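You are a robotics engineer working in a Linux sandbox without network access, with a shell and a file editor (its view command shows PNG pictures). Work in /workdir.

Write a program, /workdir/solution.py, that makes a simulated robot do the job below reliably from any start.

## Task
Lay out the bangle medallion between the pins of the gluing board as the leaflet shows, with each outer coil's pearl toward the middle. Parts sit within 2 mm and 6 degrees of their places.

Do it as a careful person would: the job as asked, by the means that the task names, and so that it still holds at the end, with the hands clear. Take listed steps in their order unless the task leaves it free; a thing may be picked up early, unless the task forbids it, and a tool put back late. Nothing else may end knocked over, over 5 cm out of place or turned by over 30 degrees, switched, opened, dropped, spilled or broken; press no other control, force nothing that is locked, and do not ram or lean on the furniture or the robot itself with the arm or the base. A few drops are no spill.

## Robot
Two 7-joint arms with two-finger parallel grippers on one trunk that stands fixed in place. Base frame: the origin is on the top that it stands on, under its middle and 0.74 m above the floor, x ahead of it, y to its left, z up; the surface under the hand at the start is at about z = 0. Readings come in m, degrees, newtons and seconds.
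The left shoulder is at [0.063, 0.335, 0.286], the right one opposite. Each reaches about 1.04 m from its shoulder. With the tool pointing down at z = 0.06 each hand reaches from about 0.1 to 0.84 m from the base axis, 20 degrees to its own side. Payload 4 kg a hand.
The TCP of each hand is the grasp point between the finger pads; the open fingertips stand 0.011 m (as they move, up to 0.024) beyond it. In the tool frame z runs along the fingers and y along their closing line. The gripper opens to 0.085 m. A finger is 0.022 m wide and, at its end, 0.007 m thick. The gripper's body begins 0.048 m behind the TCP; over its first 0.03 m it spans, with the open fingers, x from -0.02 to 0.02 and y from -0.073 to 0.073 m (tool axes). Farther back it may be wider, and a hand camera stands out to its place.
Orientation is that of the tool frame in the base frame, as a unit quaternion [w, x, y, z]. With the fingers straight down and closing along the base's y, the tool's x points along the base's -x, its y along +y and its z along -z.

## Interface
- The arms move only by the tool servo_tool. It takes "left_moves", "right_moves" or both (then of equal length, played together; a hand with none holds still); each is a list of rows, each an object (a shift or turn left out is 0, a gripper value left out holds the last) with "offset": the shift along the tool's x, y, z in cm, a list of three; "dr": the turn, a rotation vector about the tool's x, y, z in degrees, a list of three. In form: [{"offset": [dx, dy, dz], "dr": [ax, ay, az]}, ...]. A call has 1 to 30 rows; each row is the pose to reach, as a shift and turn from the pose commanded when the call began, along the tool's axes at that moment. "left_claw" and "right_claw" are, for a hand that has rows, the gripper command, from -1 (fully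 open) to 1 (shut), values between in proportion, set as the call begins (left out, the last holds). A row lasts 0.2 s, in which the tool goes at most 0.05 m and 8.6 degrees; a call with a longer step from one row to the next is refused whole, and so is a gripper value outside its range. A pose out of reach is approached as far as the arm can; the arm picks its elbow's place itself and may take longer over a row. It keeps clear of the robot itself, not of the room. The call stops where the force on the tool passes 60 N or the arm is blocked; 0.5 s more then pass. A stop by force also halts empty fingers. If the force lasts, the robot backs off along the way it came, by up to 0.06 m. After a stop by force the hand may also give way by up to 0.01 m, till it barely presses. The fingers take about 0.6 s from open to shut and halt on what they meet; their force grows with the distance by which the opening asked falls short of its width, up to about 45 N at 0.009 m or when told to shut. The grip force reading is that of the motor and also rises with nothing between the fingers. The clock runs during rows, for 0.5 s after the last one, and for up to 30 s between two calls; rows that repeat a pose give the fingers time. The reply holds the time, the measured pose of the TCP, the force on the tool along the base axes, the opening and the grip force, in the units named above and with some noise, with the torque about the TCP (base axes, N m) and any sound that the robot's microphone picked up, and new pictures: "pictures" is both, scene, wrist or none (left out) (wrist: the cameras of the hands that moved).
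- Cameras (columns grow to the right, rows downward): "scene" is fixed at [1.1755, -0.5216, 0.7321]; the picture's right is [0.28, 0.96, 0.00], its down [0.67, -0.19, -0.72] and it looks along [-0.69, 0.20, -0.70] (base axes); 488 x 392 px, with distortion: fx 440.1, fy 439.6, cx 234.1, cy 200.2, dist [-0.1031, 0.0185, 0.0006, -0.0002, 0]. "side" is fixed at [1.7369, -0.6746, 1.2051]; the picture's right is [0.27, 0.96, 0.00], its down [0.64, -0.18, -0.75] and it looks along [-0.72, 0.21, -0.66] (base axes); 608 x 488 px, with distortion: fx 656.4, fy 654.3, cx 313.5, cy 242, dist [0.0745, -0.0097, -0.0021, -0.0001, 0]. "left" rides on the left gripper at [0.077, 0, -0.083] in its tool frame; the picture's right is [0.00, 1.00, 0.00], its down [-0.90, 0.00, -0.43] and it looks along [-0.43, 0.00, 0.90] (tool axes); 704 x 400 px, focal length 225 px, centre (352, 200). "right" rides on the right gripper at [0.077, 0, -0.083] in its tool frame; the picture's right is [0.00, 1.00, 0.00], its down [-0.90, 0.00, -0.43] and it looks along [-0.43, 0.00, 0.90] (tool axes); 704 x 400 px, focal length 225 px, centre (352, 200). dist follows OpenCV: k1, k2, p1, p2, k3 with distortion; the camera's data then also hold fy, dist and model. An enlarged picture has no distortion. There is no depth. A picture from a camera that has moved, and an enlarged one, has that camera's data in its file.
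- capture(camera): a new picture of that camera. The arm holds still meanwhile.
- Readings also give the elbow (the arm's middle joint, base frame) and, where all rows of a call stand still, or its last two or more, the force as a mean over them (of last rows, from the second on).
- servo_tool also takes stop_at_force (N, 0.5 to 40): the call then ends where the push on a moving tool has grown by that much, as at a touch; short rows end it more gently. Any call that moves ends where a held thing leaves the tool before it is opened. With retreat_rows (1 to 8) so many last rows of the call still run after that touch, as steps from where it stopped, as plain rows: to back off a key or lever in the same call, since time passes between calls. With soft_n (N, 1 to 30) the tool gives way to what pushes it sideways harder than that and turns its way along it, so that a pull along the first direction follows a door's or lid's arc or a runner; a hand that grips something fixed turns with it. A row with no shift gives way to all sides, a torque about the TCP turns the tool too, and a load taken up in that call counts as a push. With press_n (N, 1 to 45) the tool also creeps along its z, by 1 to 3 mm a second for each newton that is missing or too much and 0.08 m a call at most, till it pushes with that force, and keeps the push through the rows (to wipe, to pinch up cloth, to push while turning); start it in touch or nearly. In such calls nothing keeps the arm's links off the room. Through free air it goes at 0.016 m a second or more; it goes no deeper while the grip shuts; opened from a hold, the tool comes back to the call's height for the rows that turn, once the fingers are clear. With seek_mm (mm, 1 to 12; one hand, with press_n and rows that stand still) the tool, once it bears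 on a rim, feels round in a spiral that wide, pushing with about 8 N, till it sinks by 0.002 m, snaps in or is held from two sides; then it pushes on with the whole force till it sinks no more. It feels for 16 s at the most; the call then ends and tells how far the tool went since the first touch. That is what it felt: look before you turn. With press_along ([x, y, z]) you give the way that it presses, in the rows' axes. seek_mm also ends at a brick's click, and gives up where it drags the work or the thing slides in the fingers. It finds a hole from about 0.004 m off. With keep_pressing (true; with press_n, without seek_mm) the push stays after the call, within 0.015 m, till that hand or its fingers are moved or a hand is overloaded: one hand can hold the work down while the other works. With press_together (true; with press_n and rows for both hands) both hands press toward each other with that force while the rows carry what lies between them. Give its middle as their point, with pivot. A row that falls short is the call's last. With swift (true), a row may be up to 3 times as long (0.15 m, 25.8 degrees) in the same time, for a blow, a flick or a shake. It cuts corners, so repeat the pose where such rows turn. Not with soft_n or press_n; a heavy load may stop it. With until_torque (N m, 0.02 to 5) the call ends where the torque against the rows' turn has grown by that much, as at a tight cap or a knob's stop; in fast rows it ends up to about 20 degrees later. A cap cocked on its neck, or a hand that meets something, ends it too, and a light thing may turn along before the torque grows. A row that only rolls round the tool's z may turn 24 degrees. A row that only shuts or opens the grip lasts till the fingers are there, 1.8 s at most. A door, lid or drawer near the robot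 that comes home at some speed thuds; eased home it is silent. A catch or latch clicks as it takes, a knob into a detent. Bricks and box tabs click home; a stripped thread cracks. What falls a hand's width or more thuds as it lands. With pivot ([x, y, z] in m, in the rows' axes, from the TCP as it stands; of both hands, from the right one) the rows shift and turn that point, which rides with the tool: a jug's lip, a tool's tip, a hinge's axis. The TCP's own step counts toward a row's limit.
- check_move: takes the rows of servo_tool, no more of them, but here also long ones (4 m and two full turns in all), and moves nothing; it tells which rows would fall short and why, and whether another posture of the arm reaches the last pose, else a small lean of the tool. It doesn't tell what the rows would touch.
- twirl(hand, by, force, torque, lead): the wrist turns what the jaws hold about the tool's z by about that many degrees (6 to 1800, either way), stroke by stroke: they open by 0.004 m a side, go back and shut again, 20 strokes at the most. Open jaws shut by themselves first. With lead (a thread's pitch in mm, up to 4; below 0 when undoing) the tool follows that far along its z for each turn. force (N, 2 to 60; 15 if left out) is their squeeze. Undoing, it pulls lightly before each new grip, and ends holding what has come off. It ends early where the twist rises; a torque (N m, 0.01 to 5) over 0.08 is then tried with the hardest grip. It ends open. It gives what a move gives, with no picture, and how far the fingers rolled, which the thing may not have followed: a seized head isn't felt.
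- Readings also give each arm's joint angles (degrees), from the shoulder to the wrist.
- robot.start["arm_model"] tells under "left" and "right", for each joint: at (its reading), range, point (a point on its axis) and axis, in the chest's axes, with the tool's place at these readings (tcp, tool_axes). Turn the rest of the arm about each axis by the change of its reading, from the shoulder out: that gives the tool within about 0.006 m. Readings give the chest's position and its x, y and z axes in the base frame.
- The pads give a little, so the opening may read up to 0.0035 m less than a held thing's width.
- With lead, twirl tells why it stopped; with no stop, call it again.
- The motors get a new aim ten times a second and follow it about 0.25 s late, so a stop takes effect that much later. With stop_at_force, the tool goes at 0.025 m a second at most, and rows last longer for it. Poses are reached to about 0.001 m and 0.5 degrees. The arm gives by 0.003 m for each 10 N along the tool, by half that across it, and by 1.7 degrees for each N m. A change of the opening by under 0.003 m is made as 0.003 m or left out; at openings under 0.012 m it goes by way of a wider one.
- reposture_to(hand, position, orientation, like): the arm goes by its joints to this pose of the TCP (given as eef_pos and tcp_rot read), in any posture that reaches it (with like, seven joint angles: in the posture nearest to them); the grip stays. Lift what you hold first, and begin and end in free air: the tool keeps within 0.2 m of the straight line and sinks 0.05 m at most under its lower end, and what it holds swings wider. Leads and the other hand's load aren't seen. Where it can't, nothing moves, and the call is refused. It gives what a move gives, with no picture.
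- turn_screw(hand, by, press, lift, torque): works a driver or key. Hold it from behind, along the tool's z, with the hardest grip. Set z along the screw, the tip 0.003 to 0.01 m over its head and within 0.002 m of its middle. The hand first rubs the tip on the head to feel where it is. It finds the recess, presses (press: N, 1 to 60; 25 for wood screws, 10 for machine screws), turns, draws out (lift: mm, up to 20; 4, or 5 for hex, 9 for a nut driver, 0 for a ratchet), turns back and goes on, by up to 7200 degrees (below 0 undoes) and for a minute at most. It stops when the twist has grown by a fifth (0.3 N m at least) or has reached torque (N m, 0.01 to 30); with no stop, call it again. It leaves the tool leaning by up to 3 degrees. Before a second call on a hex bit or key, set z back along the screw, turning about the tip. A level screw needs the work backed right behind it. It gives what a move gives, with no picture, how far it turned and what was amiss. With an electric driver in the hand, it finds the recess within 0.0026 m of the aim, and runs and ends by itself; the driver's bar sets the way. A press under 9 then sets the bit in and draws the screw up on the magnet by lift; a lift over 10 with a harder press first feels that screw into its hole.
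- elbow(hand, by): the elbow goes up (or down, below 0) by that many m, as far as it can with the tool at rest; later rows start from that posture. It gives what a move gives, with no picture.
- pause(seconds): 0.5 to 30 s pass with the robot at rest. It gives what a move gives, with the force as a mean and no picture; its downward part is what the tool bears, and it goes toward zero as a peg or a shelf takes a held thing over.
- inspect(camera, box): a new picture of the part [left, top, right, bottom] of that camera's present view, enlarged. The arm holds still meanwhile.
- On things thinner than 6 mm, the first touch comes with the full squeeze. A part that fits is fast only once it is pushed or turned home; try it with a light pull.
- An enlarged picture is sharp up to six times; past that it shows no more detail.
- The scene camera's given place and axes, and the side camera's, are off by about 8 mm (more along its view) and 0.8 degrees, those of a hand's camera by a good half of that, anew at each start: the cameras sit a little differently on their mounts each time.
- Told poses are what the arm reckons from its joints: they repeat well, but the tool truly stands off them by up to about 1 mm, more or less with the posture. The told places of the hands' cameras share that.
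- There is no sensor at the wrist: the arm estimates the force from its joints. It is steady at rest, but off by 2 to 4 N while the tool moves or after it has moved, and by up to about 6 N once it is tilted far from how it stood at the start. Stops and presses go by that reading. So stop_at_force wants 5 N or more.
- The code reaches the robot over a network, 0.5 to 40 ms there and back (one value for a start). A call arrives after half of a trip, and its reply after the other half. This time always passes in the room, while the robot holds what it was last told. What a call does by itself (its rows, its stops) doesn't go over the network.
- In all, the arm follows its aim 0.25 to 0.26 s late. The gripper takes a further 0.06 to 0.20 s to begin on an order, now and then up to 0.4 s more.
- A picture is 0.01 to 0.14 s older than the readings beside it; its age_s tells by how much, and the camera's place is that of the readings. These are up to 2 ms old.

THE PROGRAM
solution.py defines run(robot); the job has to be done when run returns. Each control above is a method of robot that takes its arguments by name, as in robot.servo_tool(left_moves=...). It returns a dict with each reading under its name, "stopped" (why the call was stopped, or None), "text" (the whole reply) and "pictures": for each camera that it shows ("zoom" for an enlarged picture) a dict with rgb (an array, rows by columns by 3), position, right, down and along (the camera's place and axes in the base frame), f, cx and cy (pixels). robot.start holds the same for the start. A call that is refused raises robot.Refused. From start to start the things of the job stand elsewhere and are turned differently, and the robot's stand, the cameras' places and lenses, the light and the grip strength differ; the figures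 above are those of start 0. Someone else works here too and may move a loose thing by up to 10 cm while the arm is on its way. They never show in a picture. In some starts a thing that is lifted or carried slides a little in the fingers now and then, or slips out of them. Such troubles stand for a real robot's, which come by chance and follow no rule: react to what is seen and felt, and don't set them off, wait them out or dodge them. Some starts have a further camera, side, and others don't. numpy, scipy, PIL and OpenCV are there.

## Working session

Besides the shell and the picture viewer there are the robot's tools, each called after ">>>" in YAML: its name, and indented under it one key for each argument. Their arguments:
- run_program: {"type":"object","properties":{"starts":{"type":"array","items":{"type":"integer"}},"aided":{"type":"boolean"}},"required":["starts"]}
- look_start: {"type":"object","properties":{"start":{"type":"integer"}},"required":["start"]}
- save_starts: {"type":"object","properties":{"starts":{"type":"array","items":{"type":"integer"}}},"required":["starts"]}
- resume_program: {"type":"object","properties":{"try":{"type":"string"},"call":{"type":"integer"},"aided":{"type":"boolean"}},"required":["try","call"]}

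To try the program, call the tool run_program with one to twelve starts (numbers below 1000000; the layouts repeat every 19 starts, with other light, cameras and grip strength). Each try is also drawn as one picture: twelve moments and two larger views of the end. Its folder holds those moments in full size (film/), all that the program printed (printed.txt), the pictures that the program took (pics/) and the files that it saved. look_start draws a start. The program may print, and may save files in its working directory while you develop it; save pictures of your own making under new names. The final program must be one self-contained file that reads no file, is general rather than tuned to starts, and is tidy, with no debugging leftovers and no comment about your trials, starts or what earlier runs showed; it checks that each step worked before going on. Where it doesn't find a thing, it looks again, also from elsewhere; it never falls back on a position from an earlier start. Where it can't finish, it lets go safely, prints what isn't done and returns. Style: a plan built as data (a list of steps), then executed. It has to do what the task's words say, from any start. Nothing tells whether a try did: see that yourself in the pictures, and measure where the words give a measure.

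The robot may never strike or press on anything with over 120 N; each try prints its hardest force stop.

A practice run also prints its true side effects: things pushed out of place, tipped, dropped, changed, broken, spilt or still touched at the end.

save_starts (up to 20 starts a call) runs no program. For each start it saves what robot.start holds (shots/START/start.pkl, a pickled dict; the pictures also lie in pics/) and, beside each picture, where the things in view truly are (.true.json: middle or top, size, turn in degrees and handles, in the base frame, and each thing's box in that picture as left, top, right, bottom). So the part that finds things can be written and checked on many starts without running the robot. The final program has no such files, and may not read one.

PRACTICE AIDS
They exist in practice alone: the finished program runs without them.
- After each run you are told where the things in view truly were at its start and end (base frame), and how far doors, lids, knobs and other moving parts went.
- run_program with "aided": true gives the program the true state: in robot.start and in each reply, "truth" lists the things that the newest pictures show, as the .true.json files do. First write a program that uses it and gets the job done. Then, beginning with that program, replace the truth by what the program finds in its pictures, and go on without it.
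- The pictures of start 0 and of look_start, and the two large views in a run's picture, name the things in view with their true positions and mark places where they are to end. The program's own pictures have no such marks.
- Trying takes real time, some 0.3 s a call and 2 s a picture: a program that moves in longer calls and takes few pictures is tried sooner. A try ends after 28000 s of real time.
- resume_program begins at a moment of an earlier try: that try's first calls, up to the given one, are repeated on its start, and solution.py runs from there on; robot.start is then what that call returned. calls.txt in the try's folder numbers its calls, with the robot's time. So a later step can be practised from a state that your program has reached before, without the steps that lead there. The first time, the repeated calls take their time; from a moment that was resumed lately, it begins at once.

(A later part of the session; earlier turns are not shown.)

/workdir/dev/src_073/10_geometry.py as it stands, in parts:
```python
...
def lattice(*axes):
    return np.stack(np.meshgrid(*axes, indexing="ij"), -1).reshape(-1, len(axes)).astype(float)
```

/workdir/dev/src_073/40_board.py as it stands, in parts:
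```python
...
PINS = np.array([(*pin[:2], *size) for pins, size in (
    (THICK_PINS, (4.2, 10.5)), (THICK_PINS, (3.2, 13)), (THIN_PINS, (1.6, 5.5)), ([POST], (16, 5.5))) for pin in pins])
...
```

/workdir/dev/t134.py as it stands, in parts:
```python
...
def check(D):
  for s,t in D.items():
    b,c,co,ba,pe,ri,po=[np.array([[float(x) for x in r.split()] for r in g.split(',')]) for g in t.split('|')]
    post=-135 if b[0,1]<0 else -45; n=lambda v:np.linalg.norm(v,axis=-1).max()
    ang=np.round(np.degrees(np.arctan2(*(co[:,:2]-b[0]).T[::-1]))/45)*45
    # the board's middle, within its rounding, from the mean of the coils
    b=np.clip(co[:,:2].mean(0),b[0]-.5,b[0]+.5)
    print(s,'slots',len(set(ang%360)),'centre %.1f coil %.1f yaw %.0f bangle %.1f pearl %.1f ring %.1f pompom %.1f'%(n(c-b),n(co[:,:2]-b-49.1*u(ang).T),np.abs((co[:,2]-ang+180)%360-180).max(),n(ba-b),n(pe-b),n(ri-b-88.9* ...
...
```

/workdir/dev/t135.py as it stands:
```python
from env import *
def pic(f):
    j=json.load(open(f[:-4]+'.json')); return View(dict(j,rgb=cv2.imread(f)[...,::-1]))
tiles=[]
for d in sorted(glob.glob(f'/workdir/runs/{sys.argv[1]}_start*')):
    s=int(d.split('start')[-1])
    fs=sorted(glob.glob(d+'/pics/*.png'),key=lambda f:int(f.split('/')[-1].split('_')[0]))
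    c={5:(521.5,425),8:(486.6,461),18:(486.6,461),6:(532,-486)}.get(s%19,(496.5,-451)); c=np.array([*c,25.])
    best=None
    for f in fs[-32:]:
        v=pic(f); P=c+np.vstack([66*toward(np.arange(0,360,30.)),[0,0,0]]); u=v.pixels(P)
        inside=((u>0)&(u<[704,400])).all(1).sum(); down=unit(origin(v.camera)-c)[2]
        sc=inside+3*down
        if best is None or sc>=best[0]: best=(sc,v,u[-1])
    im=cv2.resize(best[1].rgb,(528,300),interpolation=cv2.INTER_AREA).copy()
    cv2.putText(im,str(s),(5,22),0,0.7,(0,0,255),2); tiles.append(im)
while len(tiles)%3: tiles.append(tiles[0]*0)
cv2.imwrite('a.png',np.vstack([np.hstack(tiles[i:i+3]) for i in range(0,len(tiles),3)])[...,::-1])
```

>>> run_program:
  starts: [169,188,160,161,162,163,164,165,166,167,168,170]

```text
start 169: the program ran to its end; ended at 627 s after 601 calls; force stops 0; side effects: none; picture: runs/073_start169/film.png
truly, at the start (base frame, m): pink centre piece middle [0.574, -0.249, 0.006], turned -141.0 degrees; pearl coil middle [0.695, -0.411, 0.005], turned -20.0 degrees; pearl coil middle [0.749, -0.526, 0.005], turned 146.0 degrees; pearl coil middle [0.621, -0.532, 0.005], turned -139.0 degrees; pearl coil middle [0.687, -0.514, 0.005], turned -20.0 degrees; pearl coil middle [0.561, -0.56, 0.005], turned 70.0 degrees; pearl coil middle [0.506, -0.665, 0.005], turned -100.0 degrees; pearl coil middle [0.525, -0.597, 0.005], turned 147.0 degrees; pearl coil middle [0.648, -0.58, 0.005], turned 46.0 degrees; thin bangle middle [0.417, -0.195, 0.018], turned 134.0 degrees; thin bangle middle [0.346, -0.262, 0.018], turned 134.0 degrees; thin bangle middle [0.275, -0.33, 0.018], turned 134.0 degrees; loose pearl middle [0.445, -0.253, 0.017], turned 44.0 degrees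; hanging ring middle [0.332, -0.167, 0.004], turned -58.0 degrees; tight pompom middle [0.313, -0.426, 0.017], turned 123.0 degrees; medallion leaflet middle [0.341, -0.743, 0.133], turned 128.0 degrees
truly, at the end (base frame, m): pink centre piece middle [0.497, -0.452, 0.024], turned -162.0 degrees; pearl coil middle [0.531, -0.416, 0.023], turned 46.0 degrees; pearl coil middle [0.447, -0.45, 0.023], turned -179.0 degrees; pearl coil middle [0.531, -0.486, 0.023], turned -46.0 degrees; pearl coil middle [0.546, -0.451, 0.023], turned 2.0 degrees; pearl coil middle [0.461, -0.485, 0.023], turned -136.0 degrees; pearl coil middle [0.462, -0.415, 0.023], turned 135.0 degrees; pearl coil middle [0.496, -0.5, 0.023], turned -89.0 degrees; pearl coil middle [0.496, -0.403, 0.023], turned 91.0 degrees; thin bangle middle [0.497, -0.451, 0.027], turned 95.0 degrees; thin bangle middle [0.497, -0.451, 0.021], turned 104.0 degrees; thin bangle middle [0.498, -0.451, 0.024], turned 104.0 degrees; loose pearl middle [0.496, -0.45, 0.024], turned 21.0 degrees; hanging ring middle [0.433, -0.514, 0.022], turned -141.0 degrees; tight pompom middle [0.557, -0.391, 0.035], turned 156.0 degrees; gluing board middle [0.497, -0.451, 0.016], turned 135.0 degrees
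bangle 2: it doesn't lie on its seat yet.
pearl: it doesn't lie on its seat yet.
pompom: it doesn't lie on its seat yet.
The medallion is laid out.

start 188: the program ran to its end; ended at 735 s after 689 calls; force stops 0; side effects: none; picture: runs/073_start188/film.png
truly, at the start (base frame, m): pink centre piece middle [0.574, -0.249, 0.006], turned -141.0 degrees; pearl coil middle [0.695, -0.411, 0.005], turned -20.0 degrees; pearl coil middle [0.749, -0.526, 0.005], turned 146.0 degrees; pearl coil middle [0.621, -0.532, 0.005], turned -139.0 degrees; pearl coil middle [0.687, -0.514, 0.005], turned -20.0 degrees; pearl coil middle [0.561, -0.56, 0.005], turned 70.0 degrees; pearl coil middle [0.506, -0.665, 0.005], turned -100.0 degrees; pearl coil middle [0.525, -0.597, 0.005], turned 147.0 degrees; pearl coil middle [0.648, -0.58, 0.005], turned 46.0 degrees; thin bangle middle [0.417, -0.195, 0.018], turned 134.0 degrees; thin bangle middle [0.346, -0.262, 0.018], turned 134.0 degrees; thin bangle middle [0.275, -0.33, 0.018], turned 134.0 degrees; loose pearl middle [0.445, -0.253, 0.017], turned 44.0 degrees; hanging ring middle [0.332, -0.167, 0.004], turned -58.0 degrees; tight pompom middle [0.313, -0.426, 0.017], turned 123.0 degrees; medallion leaflet middle [0.341, -0.743, 0.133], turned 128.0 degrees
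truly, at the end (base frame, m): pink centre piece middle [0.496, -0.452, 0.024], turned -163.0 degrees; pearl coil middle [0.53, -0.416, 0.023], turned 45.0 degrees; pearl coil middle [0.447, -0.451, 0.023], turned -179.0 degrees; pearl coil middle [0.531, -0.486, 0.023], turned -45.0 degrees; pearl coil middle [0.545, -0.45, 0.024], turned 1.0 degrees; pearl coil middle [0.461, -0.485, 0.023], turned -136.0 degrees; pearl coil middle [0.461, -0.416, 0.023], turned 134.0 degrees; pearl coil middle [0.496, -0.5, 0.023], turned -91.0 degrees; pearl coil middle [0.496, -0.402, 0.023], turned 91.0 degrees; thin bangle middle [0.495, -0.451, 0.027], turned 103.0 degrees; thin bangle middle [0.496, -0.452, 0.021], turned 102.0 degrees; thin bangle middle [0.496, -0.452, 0.024], turned 102.0 degrees; loose pearl middle [0.495, -0.451, 0.024], turned 25.0 degrees; hanging ring middle [0.434, -0.514, 0.022], turned -151.0 degrees; tight pompom middle [0.557, -0.39, 0.035], turned 159.0 degrees; gluing board middle [0.496, -0.451, 0.016], turned 135.0 degrees
coil 5: it doesn't lie on its seat yet.
bangle 1: it doesn't lie on its seat yet.
bangle 3: it doesn't lie on its seat yet.
pearl: it doesn't lie on its seat yet.
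The medallion is laid out.

start 160: the program ran to its end; ended at 653 s after 591 calls; force stops 0; side effects: none; picture: runs/073_start160/film.png
truly, at the start (base frame, m): pink centre piece middle [0.268, 0.479, 0.006], turned -44.0 degrees; pearl coil middle [0.509, 0.628, 0.005], turned 32.0 degrees; pearl coil middle [0.631, 0.688, 0.005], turned -110.0 degrees; pearl coil middle [0.544, 0.562, 0.005], turned -41.0 degrees; pearl coil middle [0.58, 0.602, 0.005], turned 79.0 degrees; pearl coil middle [0.591, 0.526, 0.005], turned 164.0 degrees; pearl coil middle [0.674, 0.616, 0.005], turned 13.0 degrees; pearl coil middle [0.692, 0.46, 0.005], turned -135.0 degrees; pearl coil middle [0.662, 0.532, 0.005], turned 133.0 degrees; thin bangle middle [0.257, 0.343, 0.018], turned -137.0 degrees; thin bangle middle [0.324, 0.271, 0.018], turned -137.0 degrees; thin bangle middle [0.391, 0.2, 0.018], turned -137.0 degrees; loose pearl middle [0.415, 0.348, 0.017], turned -127.0 degrees; hanging ring middle [0.377, 0.608, 0.004], turned 164.0 degrees; tight pompom middle [0.46, 0.278, 0.017], turned 56.0 degrees; gluing board middle [0.487, 0.461, 0.016], turned -135.0 degrees
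truly, at the end (base frame, m): pink centre piece middle [0.487, 0.462, 0.024], turned -57.0 degrees; pearl coil middle [0.487, 0.51, 0.023], turned 93.0 degrees; pearl coil middle [0.486, 0.412, 0.023], turned -91.0 degrees; pearl coil middle [0.521, 0.426, 0.023], turned -45.0 degrees; pearl coil middle [0.521, 0.496, 0.023], turned 46.0 degrees; pearl coil middle [0.452, 0.496, 0.023], turned 135.0 degrees; pearl coil middle [0.452, 0.426, 0.023], turned -136.0 degrees; pearl coil middle [0.437, 0.461, 0.023], turned -179.0 degrees; pearl coil middle [0.536, 0.461, 0.023], turned 3.0 degrees; thin bangle middle [0.488, 0.462, 0.024], turned -101.0 degrees; thin bangle middle [0.486, 0.46, 0.021], turned -107.0 degrees; thin bangle middle [0.486, 0.461, 0.027], turned -98.0 degrees; loose pearl middle [0.486, 0.461, 0.024], turned -113.0 degrees; hanging ring middle [0.549, 0.398, 0.022], turned 162.0 degrees; tight pompom middle [0.426, 0.522, 0.035], turned 93.0 degrees; gluing board middle [0.487, 0.461, 0.016], turned -135.0 degrees
coil 1: it is no longer where it was.
bangle 1: it doesn't lie on its seat yet.
bangle 2: it doesn't lie on its seat yet.
The medallion is laid out.

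start 161: the program ran to its end; ended at 626 s after 599 calls; force stops 0; side effects: none; picture: runs/073_start161/film.png
truly, at the start (base frame, m): pink centre piece middle [0.471, -0.237, 0.006], turned 37.0 degrees; pearl coil middle [0.711, -0.434, 0.005], turned -64.0 degrees; pearl coil middle [0.686, -0.504, 0.005], turned 141.0 degrees; pearl coil middle [0.619, -0.512, 0.005], turned -134.0 degrees; pearl coil middle [0.653, -0.556, 0.005], turned -34.0 degrees; pearl coil middle [0.565, -0.556, 0.005], turned 80.0 degrees; pearl coil middle [0.623, -0.604, 0.005], turned -85.0 degrees; pearl coil middle [0.488, -0.629, 0.005], turned 146.0 degrees; pearl coil middle [0.589, -0.697, 0.005], turned 4.0 degrees; thin bangle middle [0.391, -0.175, 0.018], turned 136.0 degrees; thin bangle middle [0.323, -0.246, 0.018], turned 136.0 degrees; thin bangle middle [0.255, -0.316, 0.018], turned 136.0 degrees; loose pearl middle [0.39, -0.29, 0.017], turned 123.0 degrees; hanging ring middle [0.179, -0.383, 0.004], turned -114.0 degrees; tight pompom middle [0.364, -0.393, 0.017], turned 126.0 degrees; medallion leaflet middle [0.278, -0.674, 0.133], turned 128.0 degrees
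truly, at the end (base frame, m): pink centre piece middle [0.496, -0.451, 0.024], turned 15.0 degrees; pearl coil middle [0.531, -0.416, 0.023], turned 47.0 degrees; pearl coil middle [0.545, -0.452, 0.023], turned 1.0 degrees; pearl coil middle [0.497, -0.5, 0.023], turned -89.0 degrees; pearl coil middle [0.531, -0.485, 0.023], turned -44.0 degrees; pearl coil middle [0.462, -0.485, 0.023], turned -136.0 degrees; pearl coil middle [0.462, -0.416, 0.023], turned 135.0 degrees; pearl coil middle [0.497, -0.401, 0.023], turned 88.0 degrees; pearl coil middle [0.447, -0.451, 0.023], turned -180.0 degrees; thin bangle middle [0.497, -0.45, 0.027], turned 99.0 degrees; thin bangle middle [0.497, -0.452, 0.021], turned 105.0 degrees; thin bangle middle [0.497, -0.451, 0.024], turned 114.0 degrees; loose pearl middle [0.497, -0.451, 0.024], turned 101.0 degrees; hanging ring middle [0.433, -0.513, 0.022], turned -108.0 degrees; tight pompom middle [0.557, -0.39, 0.035], turned 133.0 degrees; gluing board middle [0.496, -0.451, 0.016], turned 135.0 degrees
coil 5: it doesn't lie on its seat yet.
bangle 1: it doesn't lie on its seat yet.
The medallion is laid out.

start 162: the program ran to its end; ended at 716 s after 610 calls; force stops 0; side effects: none; picture: runs/073_start162/film.png
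truly, at the start (base frame, m): pink centre piece middle [0.558, -0.229, 0.006], turned -35.0 degrees; pearl coil middle [0.692, -0.42, 0.005], turned -40.0 degrees; pearl coil middle [0.729, -0.579, 0.005], turned -172.0 degrees; pearl coil middle [0.659, -0.467, 0.005], turned -168.0 degrees; pearl coil middle [0.623, -0.519, 0.005], turned -18.0 degrees; pearl coil middle [0.556, -0.554, 0.005], turned 67.0 degrees; pearl coil middle [0.609, -0.603, 0.005], turned -81.0 degrees; pearl coil middle [0.527, -0.612, 0.005], turned 138.0 degrees; pearl coil middle [0.563, -0.663, 0.005], turned -21.0 degrees; thin bangle middle [0.419, -0.197, 0.018], turned 136.0 degrees; thin bangle middle [0.351, -0.268, 0.018], turned 136.0 degrees; thin bangle middle [0.283, -0.338, 0.018], turned 136.0 degrees; loose pearl middle [0.45, -0.282, 0.017], turned 114.0 degrees; hanging ring middle [0.233, -0.26, 0.004], turned 72.0 degrees; tight pompom middle [0.332, -0.439, 0.017], turned 86.0 degrees; gluing board middle [0.497, -0.451, 0.016], turned 135.0 degrees
truly, at the end (base frame, m): pink centre piece middle [0.496, -0.451, 0.024], turned -57.0 degrees; pearl coil middle [0.546, -0.451, 0.023], turned -1.0 degrees; pearl coil middle [0.462, -0.416, 0.023], turned 134.0 degrees; pearl coil middle [0.531, -0.485, 0.023], turned -44.0 degrees; pearl coil middle [0.497, -0.5, 0.023], turned -86.0 degrees; pearl coil middle [0.447, -0.452, 0.023], turned 180.0 degrees; pearl coil middle [0.531, -0.416, 0.023], turned 44.0 degrees; pearl coil middle [0.462, -0.486, 0.023], turned -138.0 degrees; pearl coil middle [0.496, -0.402, 0.023], turned 89.0 degrees; thin bangle middle [0.497, -0.45, 0.028], turned 99.0 degrees; thin bangle middle [0.496, -0.45, 0.021], turned 107.0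 degrees; thin bangle middle [0.497, -0.451, 0.024], turned 136.0 degrees; loose pearl middle [0.497, -0.451, 0.024], turned 92.0 degrees; hanging ring middle [0.434, -0.514, 0.022], turned 57.0 degrees; tight pompom middle [0.557, -0.39, 0.035], turned 101.0 degrees; gluing board middle [0.497, -0.451, 0.016], turned 135.0 degrees
coil 2: it doesn't lie on its seat yet.
bangle 1: it doesn't lie on its seat yet.
The medallion is laid out.

start 163: the program ran to its end; ended at 751 s after 691 calls; force stops 0; side effects: none; picture: runs/073_start163/film.png
truly, at the start (base frame, m): pink centre piece middle [0.527, -0.203, 0.006], turned 21.0 degrees; pearl coil middle [0.656, -0.368, 0.005], turned -49.0 degrees; pearl coil middle [0.729, -0.577, 0.005], turned 153.0 degrees; pearl coil middle [0.61, -0.5, 0.005], turned -151.0 degrees; pearl coil middle [0.667, -0.471, 0.005], turned -59.0 degrees; pearl coil middle [0.559, -0.562, 0.005], turned 82.0 degrees; pearl coil middle [0.635, -0.59, 0.005], turned -71.0 degrees; pearl coil middle [0.522, -0.622, 0.005], turned 154.0 degrees; pearl coil middle [0.56, -0.666, 0.005], turned 21.0 degrees; thin bangle middle [0.395, -0.19, 0.018], turned 138.0 degrees; thin bangle middle [0.33, -0.263, 0.018], turned 138.0 degrees; thin bangle middle [0.264, -0.336, 0.018], turned 138.0 degrees; loose pearl middle [0.405, -0.292, 0.017], turned 162.0 degrees; hanging ring middle [0.368, -0.37, 0.004], turned 143.0 degrees; tight pompom middle [0.326, -0.426, 0.017], turned -29.0 degrees; medallion leaflet middle [0.307, -0.685, 0.133], turned 149.0 degrees
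truly, at the end (base frame, m): pink centre piece middle [0.498, -0.45, 0.024], turned -9.0 degrees; pearl coil middle [0.547, -0.451, 0.023], turned -1.0 degrees; pearl coil middle [0.449, -0.451, 0.023], turned 180.0 degrees; pearl coil middle [0.463, -0.485, 0.023], turned -134.0 degrees; pearl coil middle [0.532, -0.485, 0.023], turned -44.0 degrees; pearl coil middle [0.498, -0.401, 0.023], turned 88.0 degrees; pearl coil middle [0.532, -0.415, 0.023], turned 43.0 degrees; pearl coil middle [0.497, -0.499, 0.023], turned -91.0 degrees; pearl coil middle [0.462, -0.415, 0.023], turned 131.0 degrees; thin bangle middle [0.497, -0.449, 0.027], turned 104.0 degrees; thin bangle middle [0.498, -0.45, 0.021], turned 115.0 degrees; thin bangle middle [0.499, -0.45, 0.024], turned 99.0 degrees; loose pearl middle [0.498, -0.45, 0.024], turned 139.0 degrees; hanging ring middle [0.434, -0.513, 0.022], turned 120.0 degrees; tight pompom middle [0.559, -0.389, 0.035], turned -15.0 degrees; gluing board middle [0.498, -0.45, 0.016], turned 135.0 degrees
coil 1: the fingers closed on nothing.
bangle 2: it doesn't lie on its seat yet.
bangle 3: it doesn't lie on its seat yet.
The medallion is laid out.

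start 164: the program ran to its end; ended at 661 s after 596 calls; force stops 0; side effects: none; picture: runs/073_start164/film.png
truly, at the start (base frame, m): pink centre piece middle [0.517, -0.244, 0.006], turned 138.0 degrees; pearl coil middle [0.686, -0.435, 0.005], turned -24.0 degrees; pearl coil middle [0.731, -0.476, 0.005], turned 153.0 degrees; pearl coil middle [0.605, -0.516, 0.005], turned -144.0 degrees; pearl coil middle [0.699, -0.522, 0.005], turned 1.0 degrees; pearl coil middle [0.559, -0.551, 0.005], turned 72.0 degrees; pearl coil middle [0.615, -0.61, 0.005], turned -106.0 degrees; pearl coil middle [0.45, -0.641, 0.005], turned 172.0 degrees; pearl coil middle [0.56, -0.703, 0.005], turned 141.0 degrees; thin bangle middle [0.395, -0.183, 0.018], turned 132.0 degrees; thin bangle middle [0.322, -0.249, 0.018], turned 132.0 degrees; thin bangle middle [0.25, -0.315, 0.018], turned 132.0 degrees; loose pearl middle [0.46, -0.31, 0.017], turned 111.0 degrees; hanging ring middle [0.384, -0.328, 0.004], turned 38.0 degrees; tight pompom middle [0.335, -0.531, 0.017], turned 115.0 degrees; medallion leaflet middle [0.319, -0.728, 0.133], turned 137.0 degrees
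truly, at the end (base frame, m): pink centre piece middle [0.496, -0.451, 0.024], turned 115.0 degrees; pearl coil middle [0.546, -0.451, 0.023], turned -1.0 degrees; pearl coil middle [0.461, -0.416, 0.023], turned 134.0 degrees; pearl coil middle [0.496, -0.5, 0.023], turned -91.0 degrees; pearl coil middle [0.531, -0.416, 0.023], turned 46.0 degrees; pearl coil middle [0.462, -0.486, 0.023], turned -135.0 degrees; pearl coil middle [0.531, -0.486, 0.023], turned -41.0 degrees; pearl coil middle [0.497, -0.402, 0.023], turned 89.0 degrees; pearl coil middle [0.447, -0.451, 0.023], turned -180.0 degrees; thin bangle middle [0.497, -0.452, 0.027], turned 96.0 degrees; thin bangle middle [0.497, -0.452, 0.021], turned 101.0 degrees; thin bangle middle [0.497, -0.452, 0.024], turned 102.0 degrees; loose pearl middle [0.496, -0.451, 0.024], turned 93.0 degrees; hanging ring middle [0.434, -0.515, 0.022], turned -29.0 degrees; tight pompom middle [0.557, -0.391, 0.035], turned 147.0 degrees; gluing board middle [0.496, -0.451, 0.016], turned 135.0 degrees
coil 3: it doesn't lie on its seat yet.
bangle 1: it doesn't lie on its seat yet.
bangle 2: it doesn't lie on its seat yet.
pearl: it doesn't lie on its seat yet.
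The medallion is laid out.

start 165: the program ran to its end; ended at 545 s after 512 calls; force stops 0; side effects: none; picture: runs/073_start165/film.png
truly, at the start (base frame, m): pink centre piece middle [0.438, -0.264, 0.006], turned -53.0 degrees; pearl coil middle [0.701, -0.418, 0.005], turned -41.0 degrees; pearl coil middle [0.757, -0.529, 0.005], turned 163.0 degrees; pearl coil middle [0.67, -0.485, 0.005], turned -152.0 degrees; pearl coil middle [0.626, -0.516, 0.005], turned -37.0 degrees; pearl coil middle [0.562, -0.559, 0.005], turned 61.0 degrees; pearl coil middle [0.67, -0.581, 0.005], turned -88.0 degrees; pearl coil middle [0.614, -0.618, 0.005], turned 123.0 degrees; pearl coil middle [0.525, -0.664, 0.005], turned 21.0 degrees; thin bangle middle [0.375, -0.196, 0.018], turned 133.0 degrees; thin bangle middle [0.303, -0.263, 0.018], turned 133.0 degrees; thin bangle middle [0.232, -0.33, 0.018], turned 133.0 degrees; loose pearl middle [0.387, -0.344, 0.017], turned 141.0 degrees; hanging ring middle [0.611, -0.302, 0.004], turned 98.0 degrees; tight pompom middle [0.268, -0.422, 0.017], turned 110.0 degrees; medallion leaflet middle [0.22, -0.64, 0.133], turned 131.0 degrees
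truly, at the end (base frame, m): pink centre piece middle [0.497, -0.451, 0.024], turned -77.0 degrees; pearl coil middle [0.546, -0.451, 0.023], turned 3.0 degrees; pearl coil middle [0.448, -0.451, 0.023], turned -180.0 degrees; pearl coil middle [0.531, -0.485, 0.023], turned -44.0 degrees; pearl coil middle [0.497, -0.499, 0.023], turned -89.0 degrees; pearl coil middle [0.462, -0.485, 0.023], turned -137.0 degrees; pearl coil middle [0.531, -0.417, 0.023], turned 48.0 degrees; pearl coil middle [0.497, -0.402, 0.023], turned 90.0 degrees; pearl coil middle [0.462, -0.416, 0.023], turned 134.0 degrees; thin bangle middle [0.497, -0.451, 0.024], turned 97.0 degrees; thin bangle middle [0.497, -0.451, 0.021], turned 104.0 degrees; thin bangle middle [0.497, -0.451, 0.027], turned 102.0 degrees; loose pearl middle [0.496, -0.451, 0.024], turned 125.0 degrees; hanging ring middle [0.434, -0.513, 0.022], turned 60.0 degrees; tight pompom middle [0.557, -0.39, 0.035], turned 134.0 degrees; gluing board middle [0.497, -0.451, 0.016], turned 135.0 degrees
The medallion is laid out.

start 166: the program ran to its end; ended at 579 s after 551 calls; force stops 0; side effects: none; picture: runs/073_start166/film.png
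truly, at the start (base frame, m): pink centre piece middle [0.478, -0.255, 0.006], turned -59.0 degrees; pearl coil middle [0.705, -0.438, 0.005], turned -35.0 degrees; pearl coil middle [0.685, -0.622, 0.005], turned -158.0 degrees; pearl coil middle [0.619, -0.527, 0.005], turned -145.0 degrees; pearl coil middle [0.705, -0.516, 0.005], turned -29.0 degrees; pearl coil middle [0.565, -0.551, 0.005], turned 79.0 degrees; pearl coil middle [0.637, -0.585, 0.005], turned -84.0 degrees; pearl coil middle [0.488, -0.649, 0.005], turned 121.0 degrees; pearl coil middle [0.418, -0.624, 0.005], turned 21.0 degrees; thin bangle middle [0.342, -0.232, 0.018], turned 139.0 degrees; thin bangle middle [0.277, -0.306, 0.018], turned 139.0 degrees; thin bangle middle [0.213, -0.38, 0.018], turned 139.0 degrees; hanging ring middle [0.37, -0.362, 0.004], turned 43.0 degrees; tight pompom middle [0.325, -0.53, 0.017], turned 144.0 degrees; gluing board middle [0.497, -0.451, 0.016], turned 135.0 degrees; medallion leaflet middle [0.272, -0.701, 0.133], turned 134.0 degrees
truly, at the end (base frame, m): pink centre piece middle [0.496, -0.451, 0.024], turned -82.0 degrees; pearl coil middle [0.546, -0.45, 0.023], turned 2.0 degrees; pearl coil middle [0.448, -0.451, 0.023], turned -180.0 degrees; pearl coil middle [0.497, -0.5, 0.023], turned -90.0 degrees; pearl coil middle [0.531, -0.416, 0.023], turned 44.0 degrees; pearl coil middle [0.462, -0.486, 0.023], turned -136.0 degrees; pearl coil middle [0.532, -0.486, 0.023], turned -48.0 degrees; pearl coil middle [0.462, -0.416, 0.023], turned 134.0 degrees; pearl coil middle [0.497, -0.402, 0.023], turned 90.0 degrees; thin bangle middle [0.498, -0.451, 0.024], turned 102.0 degrees; thin bangle middle [0.498, -0.451, 0.021], turned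 122.0 degrees; thin bangle middle [0.498, -0.452, 0.027], turned 123.0 degrees; loose pearl middle [0.497, -0.451, 0.024], turned 120.0 degrees; hanging ring middle [0.434, -0.514, 0.022], turned 4.0 degrees; tight pompom middle [0.558, -0.39, 0.035], turned 175.0 degrees; gluing board middle [0.497, -0.451, 0.016], turned 135.0 degrees
bangle 2: it doesn't lie on its seat yet.
The medallion is laid out.

start 167: the program ran to its end; ended at 627 s after 567 calls; force stops 0; side effects: none; picture: runs/073_start167/film.png
truly, at the start (base frame, m): pink centre piece middle [0.473, -0.239, 0.006], turned 173.0 degrees; pearl coil middle [0.662, -0.47, 0.005], turned -61.0 degrees; pearl coil middle [0.741, -0.489, 0.005], turned -166.0 degrees; pearl coil middle [0.626, -0.512, 0.005], turned -122.0 degrees; pearl coil middle [0.718, -0.549, 0.005], turned 6.0 degrees; pearl coil middle [0.575, -0.548, 0.005], turned 84.0 degrees; pearl coil middle [0.647, -0.595, 0.005], turned -110.0 degrees; pearl coil middle [0.526, -0.593, 0.005], turned 118.0 degrees; pearl coil middle [0.589, -0.689, 0.005], turned 28.0 degrees; thin bangle middle [0.373, -0.186, 0.018], turned 138.0 degrees; thin bangle middle [0.307, -0.259, 0.018], turned 138.0 degrees; thin bangle middle [0.241, -0.331, 0.018], turned 138.0 degrees; loose pearl middle [0.417, -0.342, 0.017], turned 131.0 degrees; hanging ring middle [0.31, -0.396, 0.004], turned 135.0 degrees; tight pompom middle [0.219, -0.45, 0.017], turned -161.0 degrees; medallion leaflet middle [0.325, -0.711, 0.133], turned 131.0 degrees
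truly, at the end (base frame, m): pink centre piece middle [0.496, -0.451, 0.024], turned 151.0 degrees; pearl coil middle [0.545, -0.451, 0.023], turned 1.0 degrees; pearl coil middle [0.497, -0.402, 0.023], turned 86.0 degrees; pearl coil middle [0.53, -0.486, 0.023], turned -44.0 degrees; pearl coil middle [0.461, -0.416, 0.023], turned 136.0 degrees; pearl coil middle [0.462, -0.486, 0.023], turned -137.0 degrees; pearl coil middle [0.531, -0.417, 0.023], turned 46.0 degrees; pearl coil middle [0.496, -0.5, 0.023], turned -91.0 degrees; pearl coil middle [0.448, -0.45, 0.023], turned -179.0 degrees; thin bangle middle [0.496, -0.451, 0.027], turned 99.0 degrees; thin bangle middle [0.496, -0.452, 0.021], turned 107.0 degrees; thin bangle middle [0.496, -0.452, 0.024], turned 107.0 degrees; loose pearl middle [0.497, -0.452, 0.024], turned 116.0 degrees; hanging ring middle [0.434, -0.514, 0.022], turned 120.0 degrees; tight pompom middle [0.558, -0.39, 0.035], turned -114.0 degrees; gluing board middle [0.497, -0.451, 0.016], turned 135.0 degrees
coil 5: the arm stopped short (stopped in row 6 (right hand): the held thing left the tool; the commanded pose is now the measured one).
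coil 8: it doesn't lie on its seat yet.
bangle 1: it doesn't lie on its seat yet.
pompom: it doesn't lie on its seat yet.
The medallion is laid out.

start 168: the program ran to its end; ended at 634 s after 589 calls; force stops 0; side effects: none; picture: runs/073_start168/film.png
truly, at the start (base frame, m): pink centre piece middle [0.507, -0.239, 0.006], turned 144.0 degrees; pearl coil middle [0.7, -0.413, 0.005], turned -72.0 degrees; pearl coil middle [0.74, -0.483, 0.005], turned 176.0 degrees; pearl coil middle [0.63, -0.503, 0.005], turned -142.0 degrees; pearl coil middle [0.685, -0.55, 0.005], turned -27.0 degrees; pearl coil middle [0.584, -0.557, 0.005], turned 48.0 degrees; pearl coil middle [0.636, -0.604, 0.005], turned -100.0 degrees; pearl coil middle [0.497, -0.633, 0.005], turned 159.0 degrees; pearl coil middle [0.56, -0.615, 0.005], turned 21.0 degrees; thin bangle middle [0.385, -0.196, 0.018], turned 131.0 degrees; thin bangle middle [0.311, -0.261, 0.018], turned 131.0 degrees; thin bangle middle [0.238, -0.326, 0.018], turned 131.0 degrees; loose pearl middle [0.375, -0.298, 0.017], turned 136.0 degrees; hanging ring middle [0.401, -0.358, 0.004], turned -160.0 degrees; tight pompom middle [0.422, -0.267, 0.017], turned 41.0 degrees; medallion leaflet middle [0.313, -0.698, 0.133], turned 139.0 degrees
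truly, at the end (base frame, m): pink centre piece middle [0.496, -0.45, 0.024], turned 122.0 degrees; pearl coil middle [0.546, -0.451, 0.023], turned 2.0 degrees; pearl coil middle [0.447, -0.451, 0.023], turned 178.0 degrees; pearl coil middle [0.531, -0.486, 0.023], turned -44.0 degrees; pearl coil middle [0.532, -0.417, 0.023], turned 46.0 degrees; pearl coil middle [0.462, -0.486, 0.023], turned -136.0 degrees; pearl coil middle [0.461, -0.417, 0.023], turned 135.0 degrees; pearl coil middle [0.497, -0.402, 0.023], turned 90.0 degrees; pearl coil middle [0.497, -0.5, 0.023], turned -86.0 degrees; thin bangle middle [0.497, -0.45, 0.024], turned 96.0 degrees; thin bangle middle [0.497, -0.451, 0.021], turned 98.0 degrees; thin bangle middle [0.497, -0.452, 0.027], turned 109.0 degrees; loose pearl middle [0.497, -0.451, 0.024], turned 113.0 degrees; hanging ring middle [0.434, -0.515, 0.022], turned -138.0 degrees; tight pompom middle [0.557, -0.39, 0.035], turned 28.0 degrees; gluing board middle [0.497, -0.451, 0.016], turned 135.0 degrees
coil 2: it doesn't lie on its seat yet.
bangle 1: it doesn't lie on its seat yet.
bangle 2: it doesn't lie on its seat yet.
pearl: it doesn't lie on its seat yet.
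pompom: it doesn't lie on its seat yet.
The medallion is laid out.

start 170: the program ran to its end; ended at 604 s after 553 calls; force stops 0; side effects: none; picture: runs/073_start170/film.png
truly, at the start (base frame, m): pink centre piece middle [0.306, 0.448, 0.006], turned -119.0 degrees; pearl coil middle [0.404, 0.621, 0.005], turned 23.0 degrees; pearl coil middle [0.532, 0.678, 0.005], turned -133.0 degrees; pearl coil middle [0.536, 0.587, 0.005], turned -40.0 degrees; pearl coil middle [0.601, 0.669, 0.005], turned 47.0 degrees; pearl coil middle [0.501, 0.627, 0.005], turned -165.0 degrees; pearl coil middle [0.6, 0.557, 0.005], turned -16.0 degrees; pearl coil middle [0.668, 0.484, 0.005], turned -135.0 degrees; pearl coil middle [0.672, 0.566, 0.005], turned 97.0 degrees; thin bangle middle [0.237, 0.339, 0.018], turned -134.0 degrees; thin bangle middle [0.307, 0.271, 0.018], turned -134.0 degrees; thin bangle middle [0.377, 0.202, 0.018], turned -134.0 degrees; loose pearl middle [0.323, 0.351, 0.017], turned -162.0 degrees; hanging ring middle [0.39, 0.379, 0.004], turned -51.0 degrees; tight pompom middle [0.461, 0.247, 0.017], turned -20.0 degrees; gluing board middle [0.487, 0.461, 0.016], turned -135.0 degrees
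truly, at the end (base frame, m): pink centre piece middle [0.486, 0.461, 0.024], turned -127.0 degrees; pearl coil middle [0.486, 0.51, 0.023], turned 91.0 degrees; pearl coil middle [0.452, 0.497, 0.023], turned 134.0 degrees; pearl coil middle [0.536, 0.461, 0.023], turned 3.0 degrees; pearl coil middle [0.487, 0.412, 0.023], turned -88.0 degrees; pearl coil middle [0.521, 0.496, 0.023], turned 46.0 degrees; pearl coil middle [0.522, 0.427, 0.023], turned -45.0 degrees; pearl coil middle [0.437, 0.462, 0.023], turned 179.0 degrees; pearl coil middle [0.451, 0.426, 0.023], turned -136.0 degrees; thin bangle middle [0.488, 0.46, 0.024], turned -105.0 degrees; thin bangle middle [0.488, 0.46, 0.021], turned -105.0 degrees; thin bangle middle [0.487, 0.462, 0.027], turned -99.0 degrees; loose pearl middle [0.487, 0.461, 0.024], turned -148.0 degrees; hanging ring middle [0.55, 0.399, 0.022], turned -29.0 degrees; tight pompom middle [0.427, 0.522, 0.035], turned 19.0 degrees; gluing board middle [0.487, 0.461, 0.016], turned -135.0 degrees
bangle 2: it doesn't lie on its seat yet.
The medallion is laid out.
```

```bash
cd /workdir/dev; cat > t147.py <<'E'
from t134 import check
D={169:"497 -451|497 -452|531 -416 46,447 -450 -179,531 -486 -46,546 -451 2,461 -485 -136,462 -415 135,496 -500 -89,496 -403 91|497 -451,497 -451,498 -451|496 -450|433 -514|557 -391",
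188:"496 -451|496 -452|530 -416 45,447 -451 -179,531 -486 -45,545 -450 1,461 -485 -136,461 -416 134,496 -500 -91,496 -402 91|495 -451,496 -452,496 -452|495 -451|434 -514|557 -390",
160:"487 461|487 462|487 510 93,486 412 -91,521 426 -45,521 496 46,452 496 135,452 426 -136,437 461 -179,536 461 3|488 462,486 460,486 461|486 461|549 398|426 522",
161:"496 -451|496 -451|531 -416 47,545 -452 1,497 -500 -89,531 -485 -44,462 -485 -136,462 -416 135,497 -401 88,447 -451 -180|497 -450,497 -452,497 -451|497 -451|433 -513|557 -390",
162:"497 -451|496 -451|546 -451 -1,462 -416 134,531 -485 -44,497 -500 -86,447 -452 180,531 -416 44,462 -486 -138,496 -402 89|497 -450,496 -450,497 -451|497 -451|434 -514|557 -390",
163:"498 -450|498 -450|547 -451 -1,449 -451 180,463 -485 -134,532 -485 -44,498 -401 88,532 -415 43,497 -499 -91,462 -415 131|497 -449,498 -450,499 -450|498 -450|434 -513|559 -389",
164:"496 -451|496 -451|546 -451 -1,461 -416 134,496 -500 -91,531 -416 46,462 -486 -135,531 -486 -41,497 -402 89,447 -451 -180|497 -452,497 -452,497 -452|496 -451|434 -515|557 -391",
165:"497 -451|497 -451|546 -451 3,448 -451 -180,531 -485 -44,497 -499 -89,462 -485 -137,531 -417 48,497 -402 90,462 -416 134|497 -451,497 -451,497 -451|496 -451|434 -513|557 -390",
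166:"497 -451|496 -451|546 -450 2,448 -451 -180,497 -500 -90,531 -416 44,462 -486 -136,532 -486 -48,462 -416 134,497 -402 90|498 -451,498 -451,498 -452|497 -451|434 -514|558 -390",
167:"497 -451|496 -451|545 -451 1,497 -402 86,530 -486 -44,461 -416 136,462 -486 -137,531 -417 46,496 -500 -91,448 -450 -179|496 -451,496 -452,496 -452|497 -452|434 -514|558 -390",
168:"497 -451|496 -450|546 -451 2,447 -451 178,531 -486 -44,532 -417 46,462 -486 -136,461 -417 135,497 -402 90,497 -500 -86|497 -450,497 -451,497 -452|497 -451|434 -515|557 -390",
170:"487 461|486 461|486 510 91,452 497 134,536 461 3,487 412 -88,521 496 46,522 427 -45,437 462 179,451 426 -136|488 460,488 460,487 462|487 461|550 399|427 522"}
check(D)
E
python t147.py; python t135.py 073
```

```text
169 slots 8 centre 1.3 coil 1.4 yaw 2 bangle 1.5 pearl 0.9 ring 0.7 pompom 0.8
188 slots 8 centre 1.3 coil 0.8 yaw 1 bangle 1.3 pearl 0.9 ring 1.1 pompom 0.6
160 slots 8 centre 1.1 coil 0.5 yaw 3 bangle 1.8 pearl 0.5 ring 0.4 pompom 0.5
161 slots 8 centre 0.6 coil 1.4 yaw 2 bangle 1.3 pearl 0.6 ring 0.9 pompom 0.2
162 slots 8 centre 0.5 coil 1.1 yaw 4 bangle 1.1 pearl 0.5 ring 0.4 pompom 0.5
163 slots 8 centre 0.6 coil 1.0 yaw 4 bangle 1.5 pearl 0.6 ring 0.6 pompom 1.2
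164 slots 8 centre 0.4 coil 0.7 yaw 4 bangle 1.2 pearl 0.4 ring 1.2 pompom 0.5
165 slots 8 centre 0.4 coil 1.1 yaw 3 bangle 0.4 pearl 0.8 ring 0.6 pompom 0.4
166 slots 8 centre 0.9 coil 0.9 yaw 3 bangle 1.6 pearl 0.2 ring 0.3 pompom 0.7
167 slots 8 centre 0.5 coil 1.3 yaw 4 bangle 1.1 pearl 1.1 ring 0.4 pompom 1.1
168 slots 8 centre 1.4 coil 1.0 yaw 4 bangle 1.3 pearl 0.5 ring 0.9 pompom 0.7
170 slots 8 centre 0.6 coil 1.0 yaw 3 bangle 2.0 pearl 0.6 ring 0.8 pompom 1.0
```

View /workdir/dev/a.png

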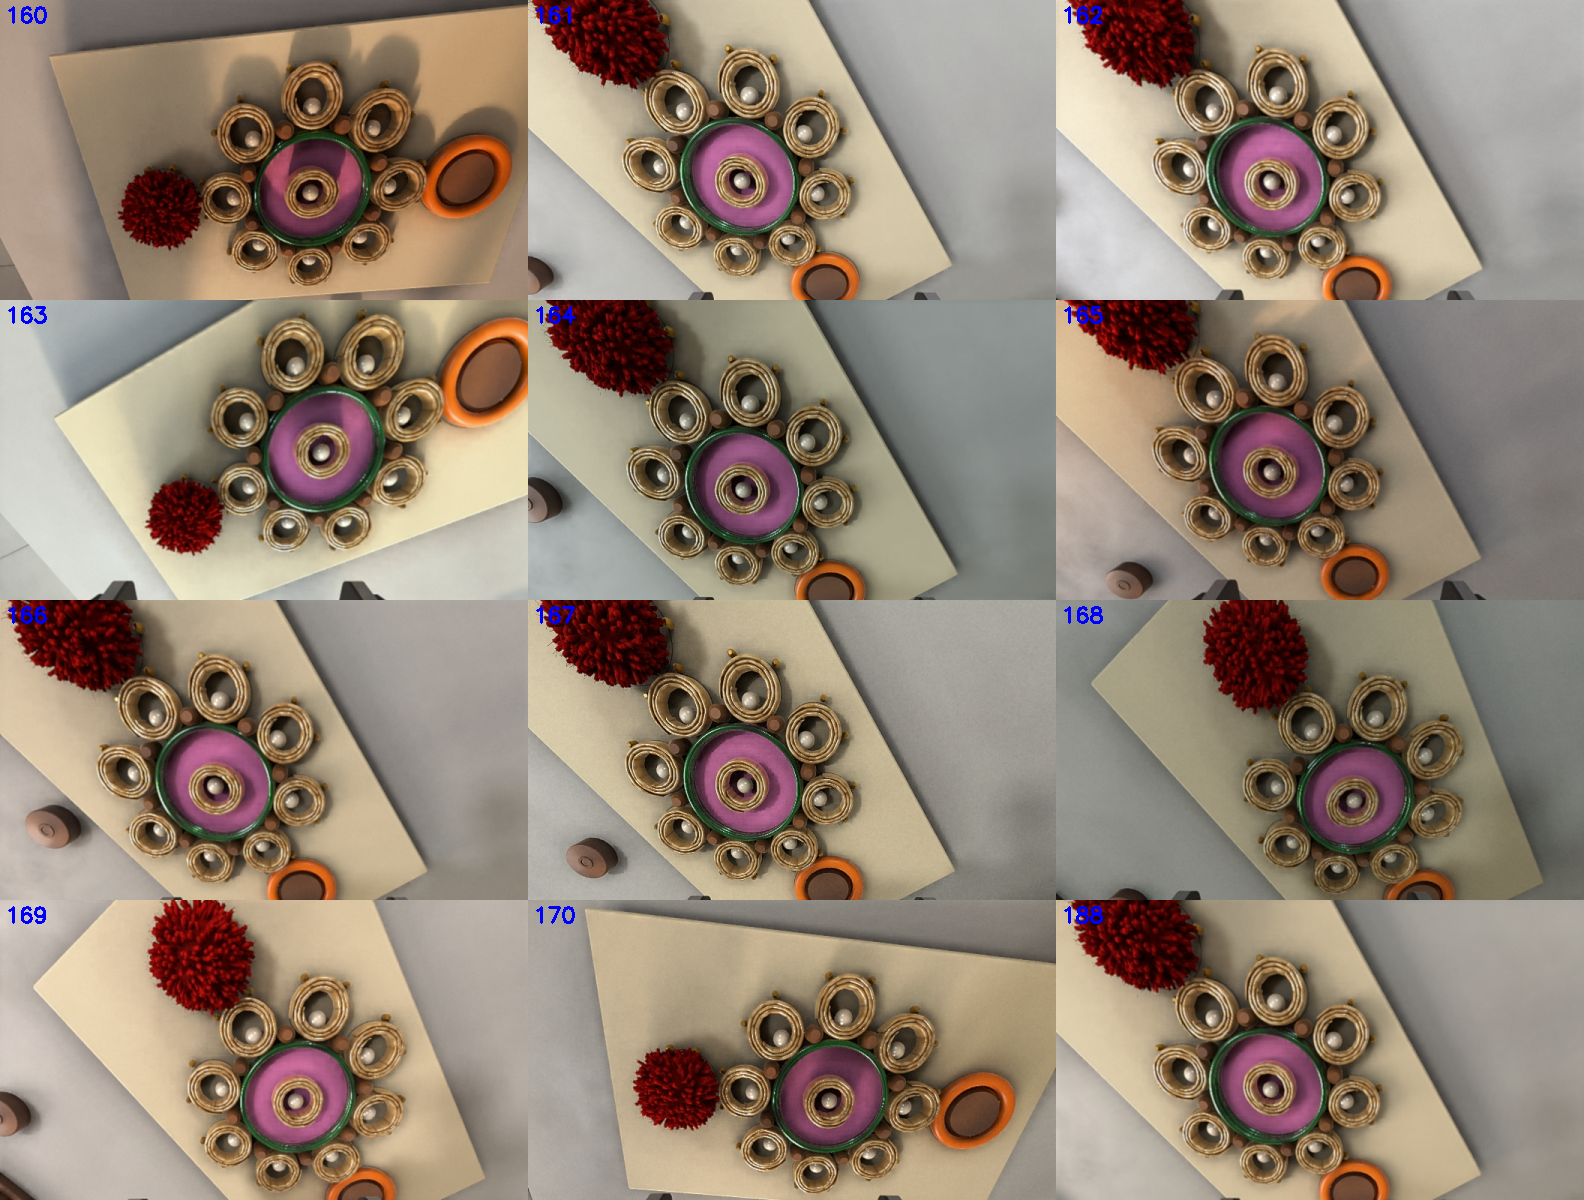

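```bash
cd /workdir; sed -n 1,25p src/40_board.py; cd dev; python - <<'E'
from env import *
P=np.array(PINS); thick=P[np.hypot(P[:,0],P[:,1])<45]; print(thick.round(2))
g=lattice(np.arange(-3,3,.02),np.arange(-3,3,.02))
ok=(np.linalg.norm(g[:,None]-thick[:,:2],axis=2)-thick[:,2]>=33.5).all(1)
print('largest shift of a flat bangle inside the pins',np.linalg.norm(g[ok],axis=1).max())
E
```

```text
# ---------------------------------------------------------------- the board

# The board's frame lies in the middle of its top, with x toward the post.
BOARD_HEIGHT = 18.0
BOARD_HALF = np.array([130.0, 80.0])
CREAM = np.array([0.12, 0.05, -0.17])    # its log colour, less the brightness
SLOT_ANGLES = np.arange(8) * 45.0
SLOTS = 49.1 * toward(SLOT_ANGLES)
POST = np.array([88.93, 0, 0])
NEST = np.array([-85.6, 0, 0])
THICK_PINS = 38.5 * toward(SLOT_ANGLES + 22.5)
THIN_PINS = np.vstack([63.95 * toward(SLOT_ANGLES + 9.75), 63.95 * toward(SLOT_ANGLES - 9.75),
                       NEST + 21.45 * toward(np.array([70, 110, 180, 250, 290.0]))])
# Rows of x, y, radius and height.
PINS = np.array([(*pin[:2], *size) for pins, size in (
    (THICK_PINS, (4.2, 10.5)), (THICK_PINS, (3.2, 13)), (THIN_PINS, (1.6, 5.5)), ([POST], (16, 5.5))) for pin in pins])
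PRINTED_CIRCLES = [(np.zeros(3), 33.4), (POST, 23.9), (NEST, 19.9), *((slot, 14.9) for slot in SLOTS)]


def board_curves(view, board, taken):
    """The printed circles and the post's foot but for the seats taken, and the edges seen against the table."""
    def free(centre):
        return all(apart(pose(centre), seat) > 5 for seat in taken)

    curves = [circle(radius, int(2.2 * radius), centre, contrast=0.06, ground=(0.12, 0.58))
[[ 35.57  14.73   4.2   10.5 ]
 [ 14.73  35.57   4.2   10.5 ]
 [-14.73  35.57   4.2   10.5 ]
 [-35.57  14.73   4.2   10.5 ]
 [-35.57 -14.73   4.2   10.5 ]
 [-14.73 -35.57   4.2   10.5 ]
 [ 14.73 -35.57   4.2   10.5 ]
 [ 35.57 -14.73   4.2   10.5 ]
 [ 35.57  14.73   3.2   13.  ]
 [ 14.73  35.57   3.2   13.  ]
 [-14.73  35.57   3.2   13.  ]
 [-35.57  14.73   3.2   13.  ]
 [-35.57 -14.73   3.2   13.  ]
 [-14.73 -35.57   3.2   13.  ]
 [ 14.73 -35.57   3.2   13.  ]
 [ 35.57 -14.73   3.2   13.  ]]
largest shift of a flat bangle inside the pins 0.8600000000000034
```

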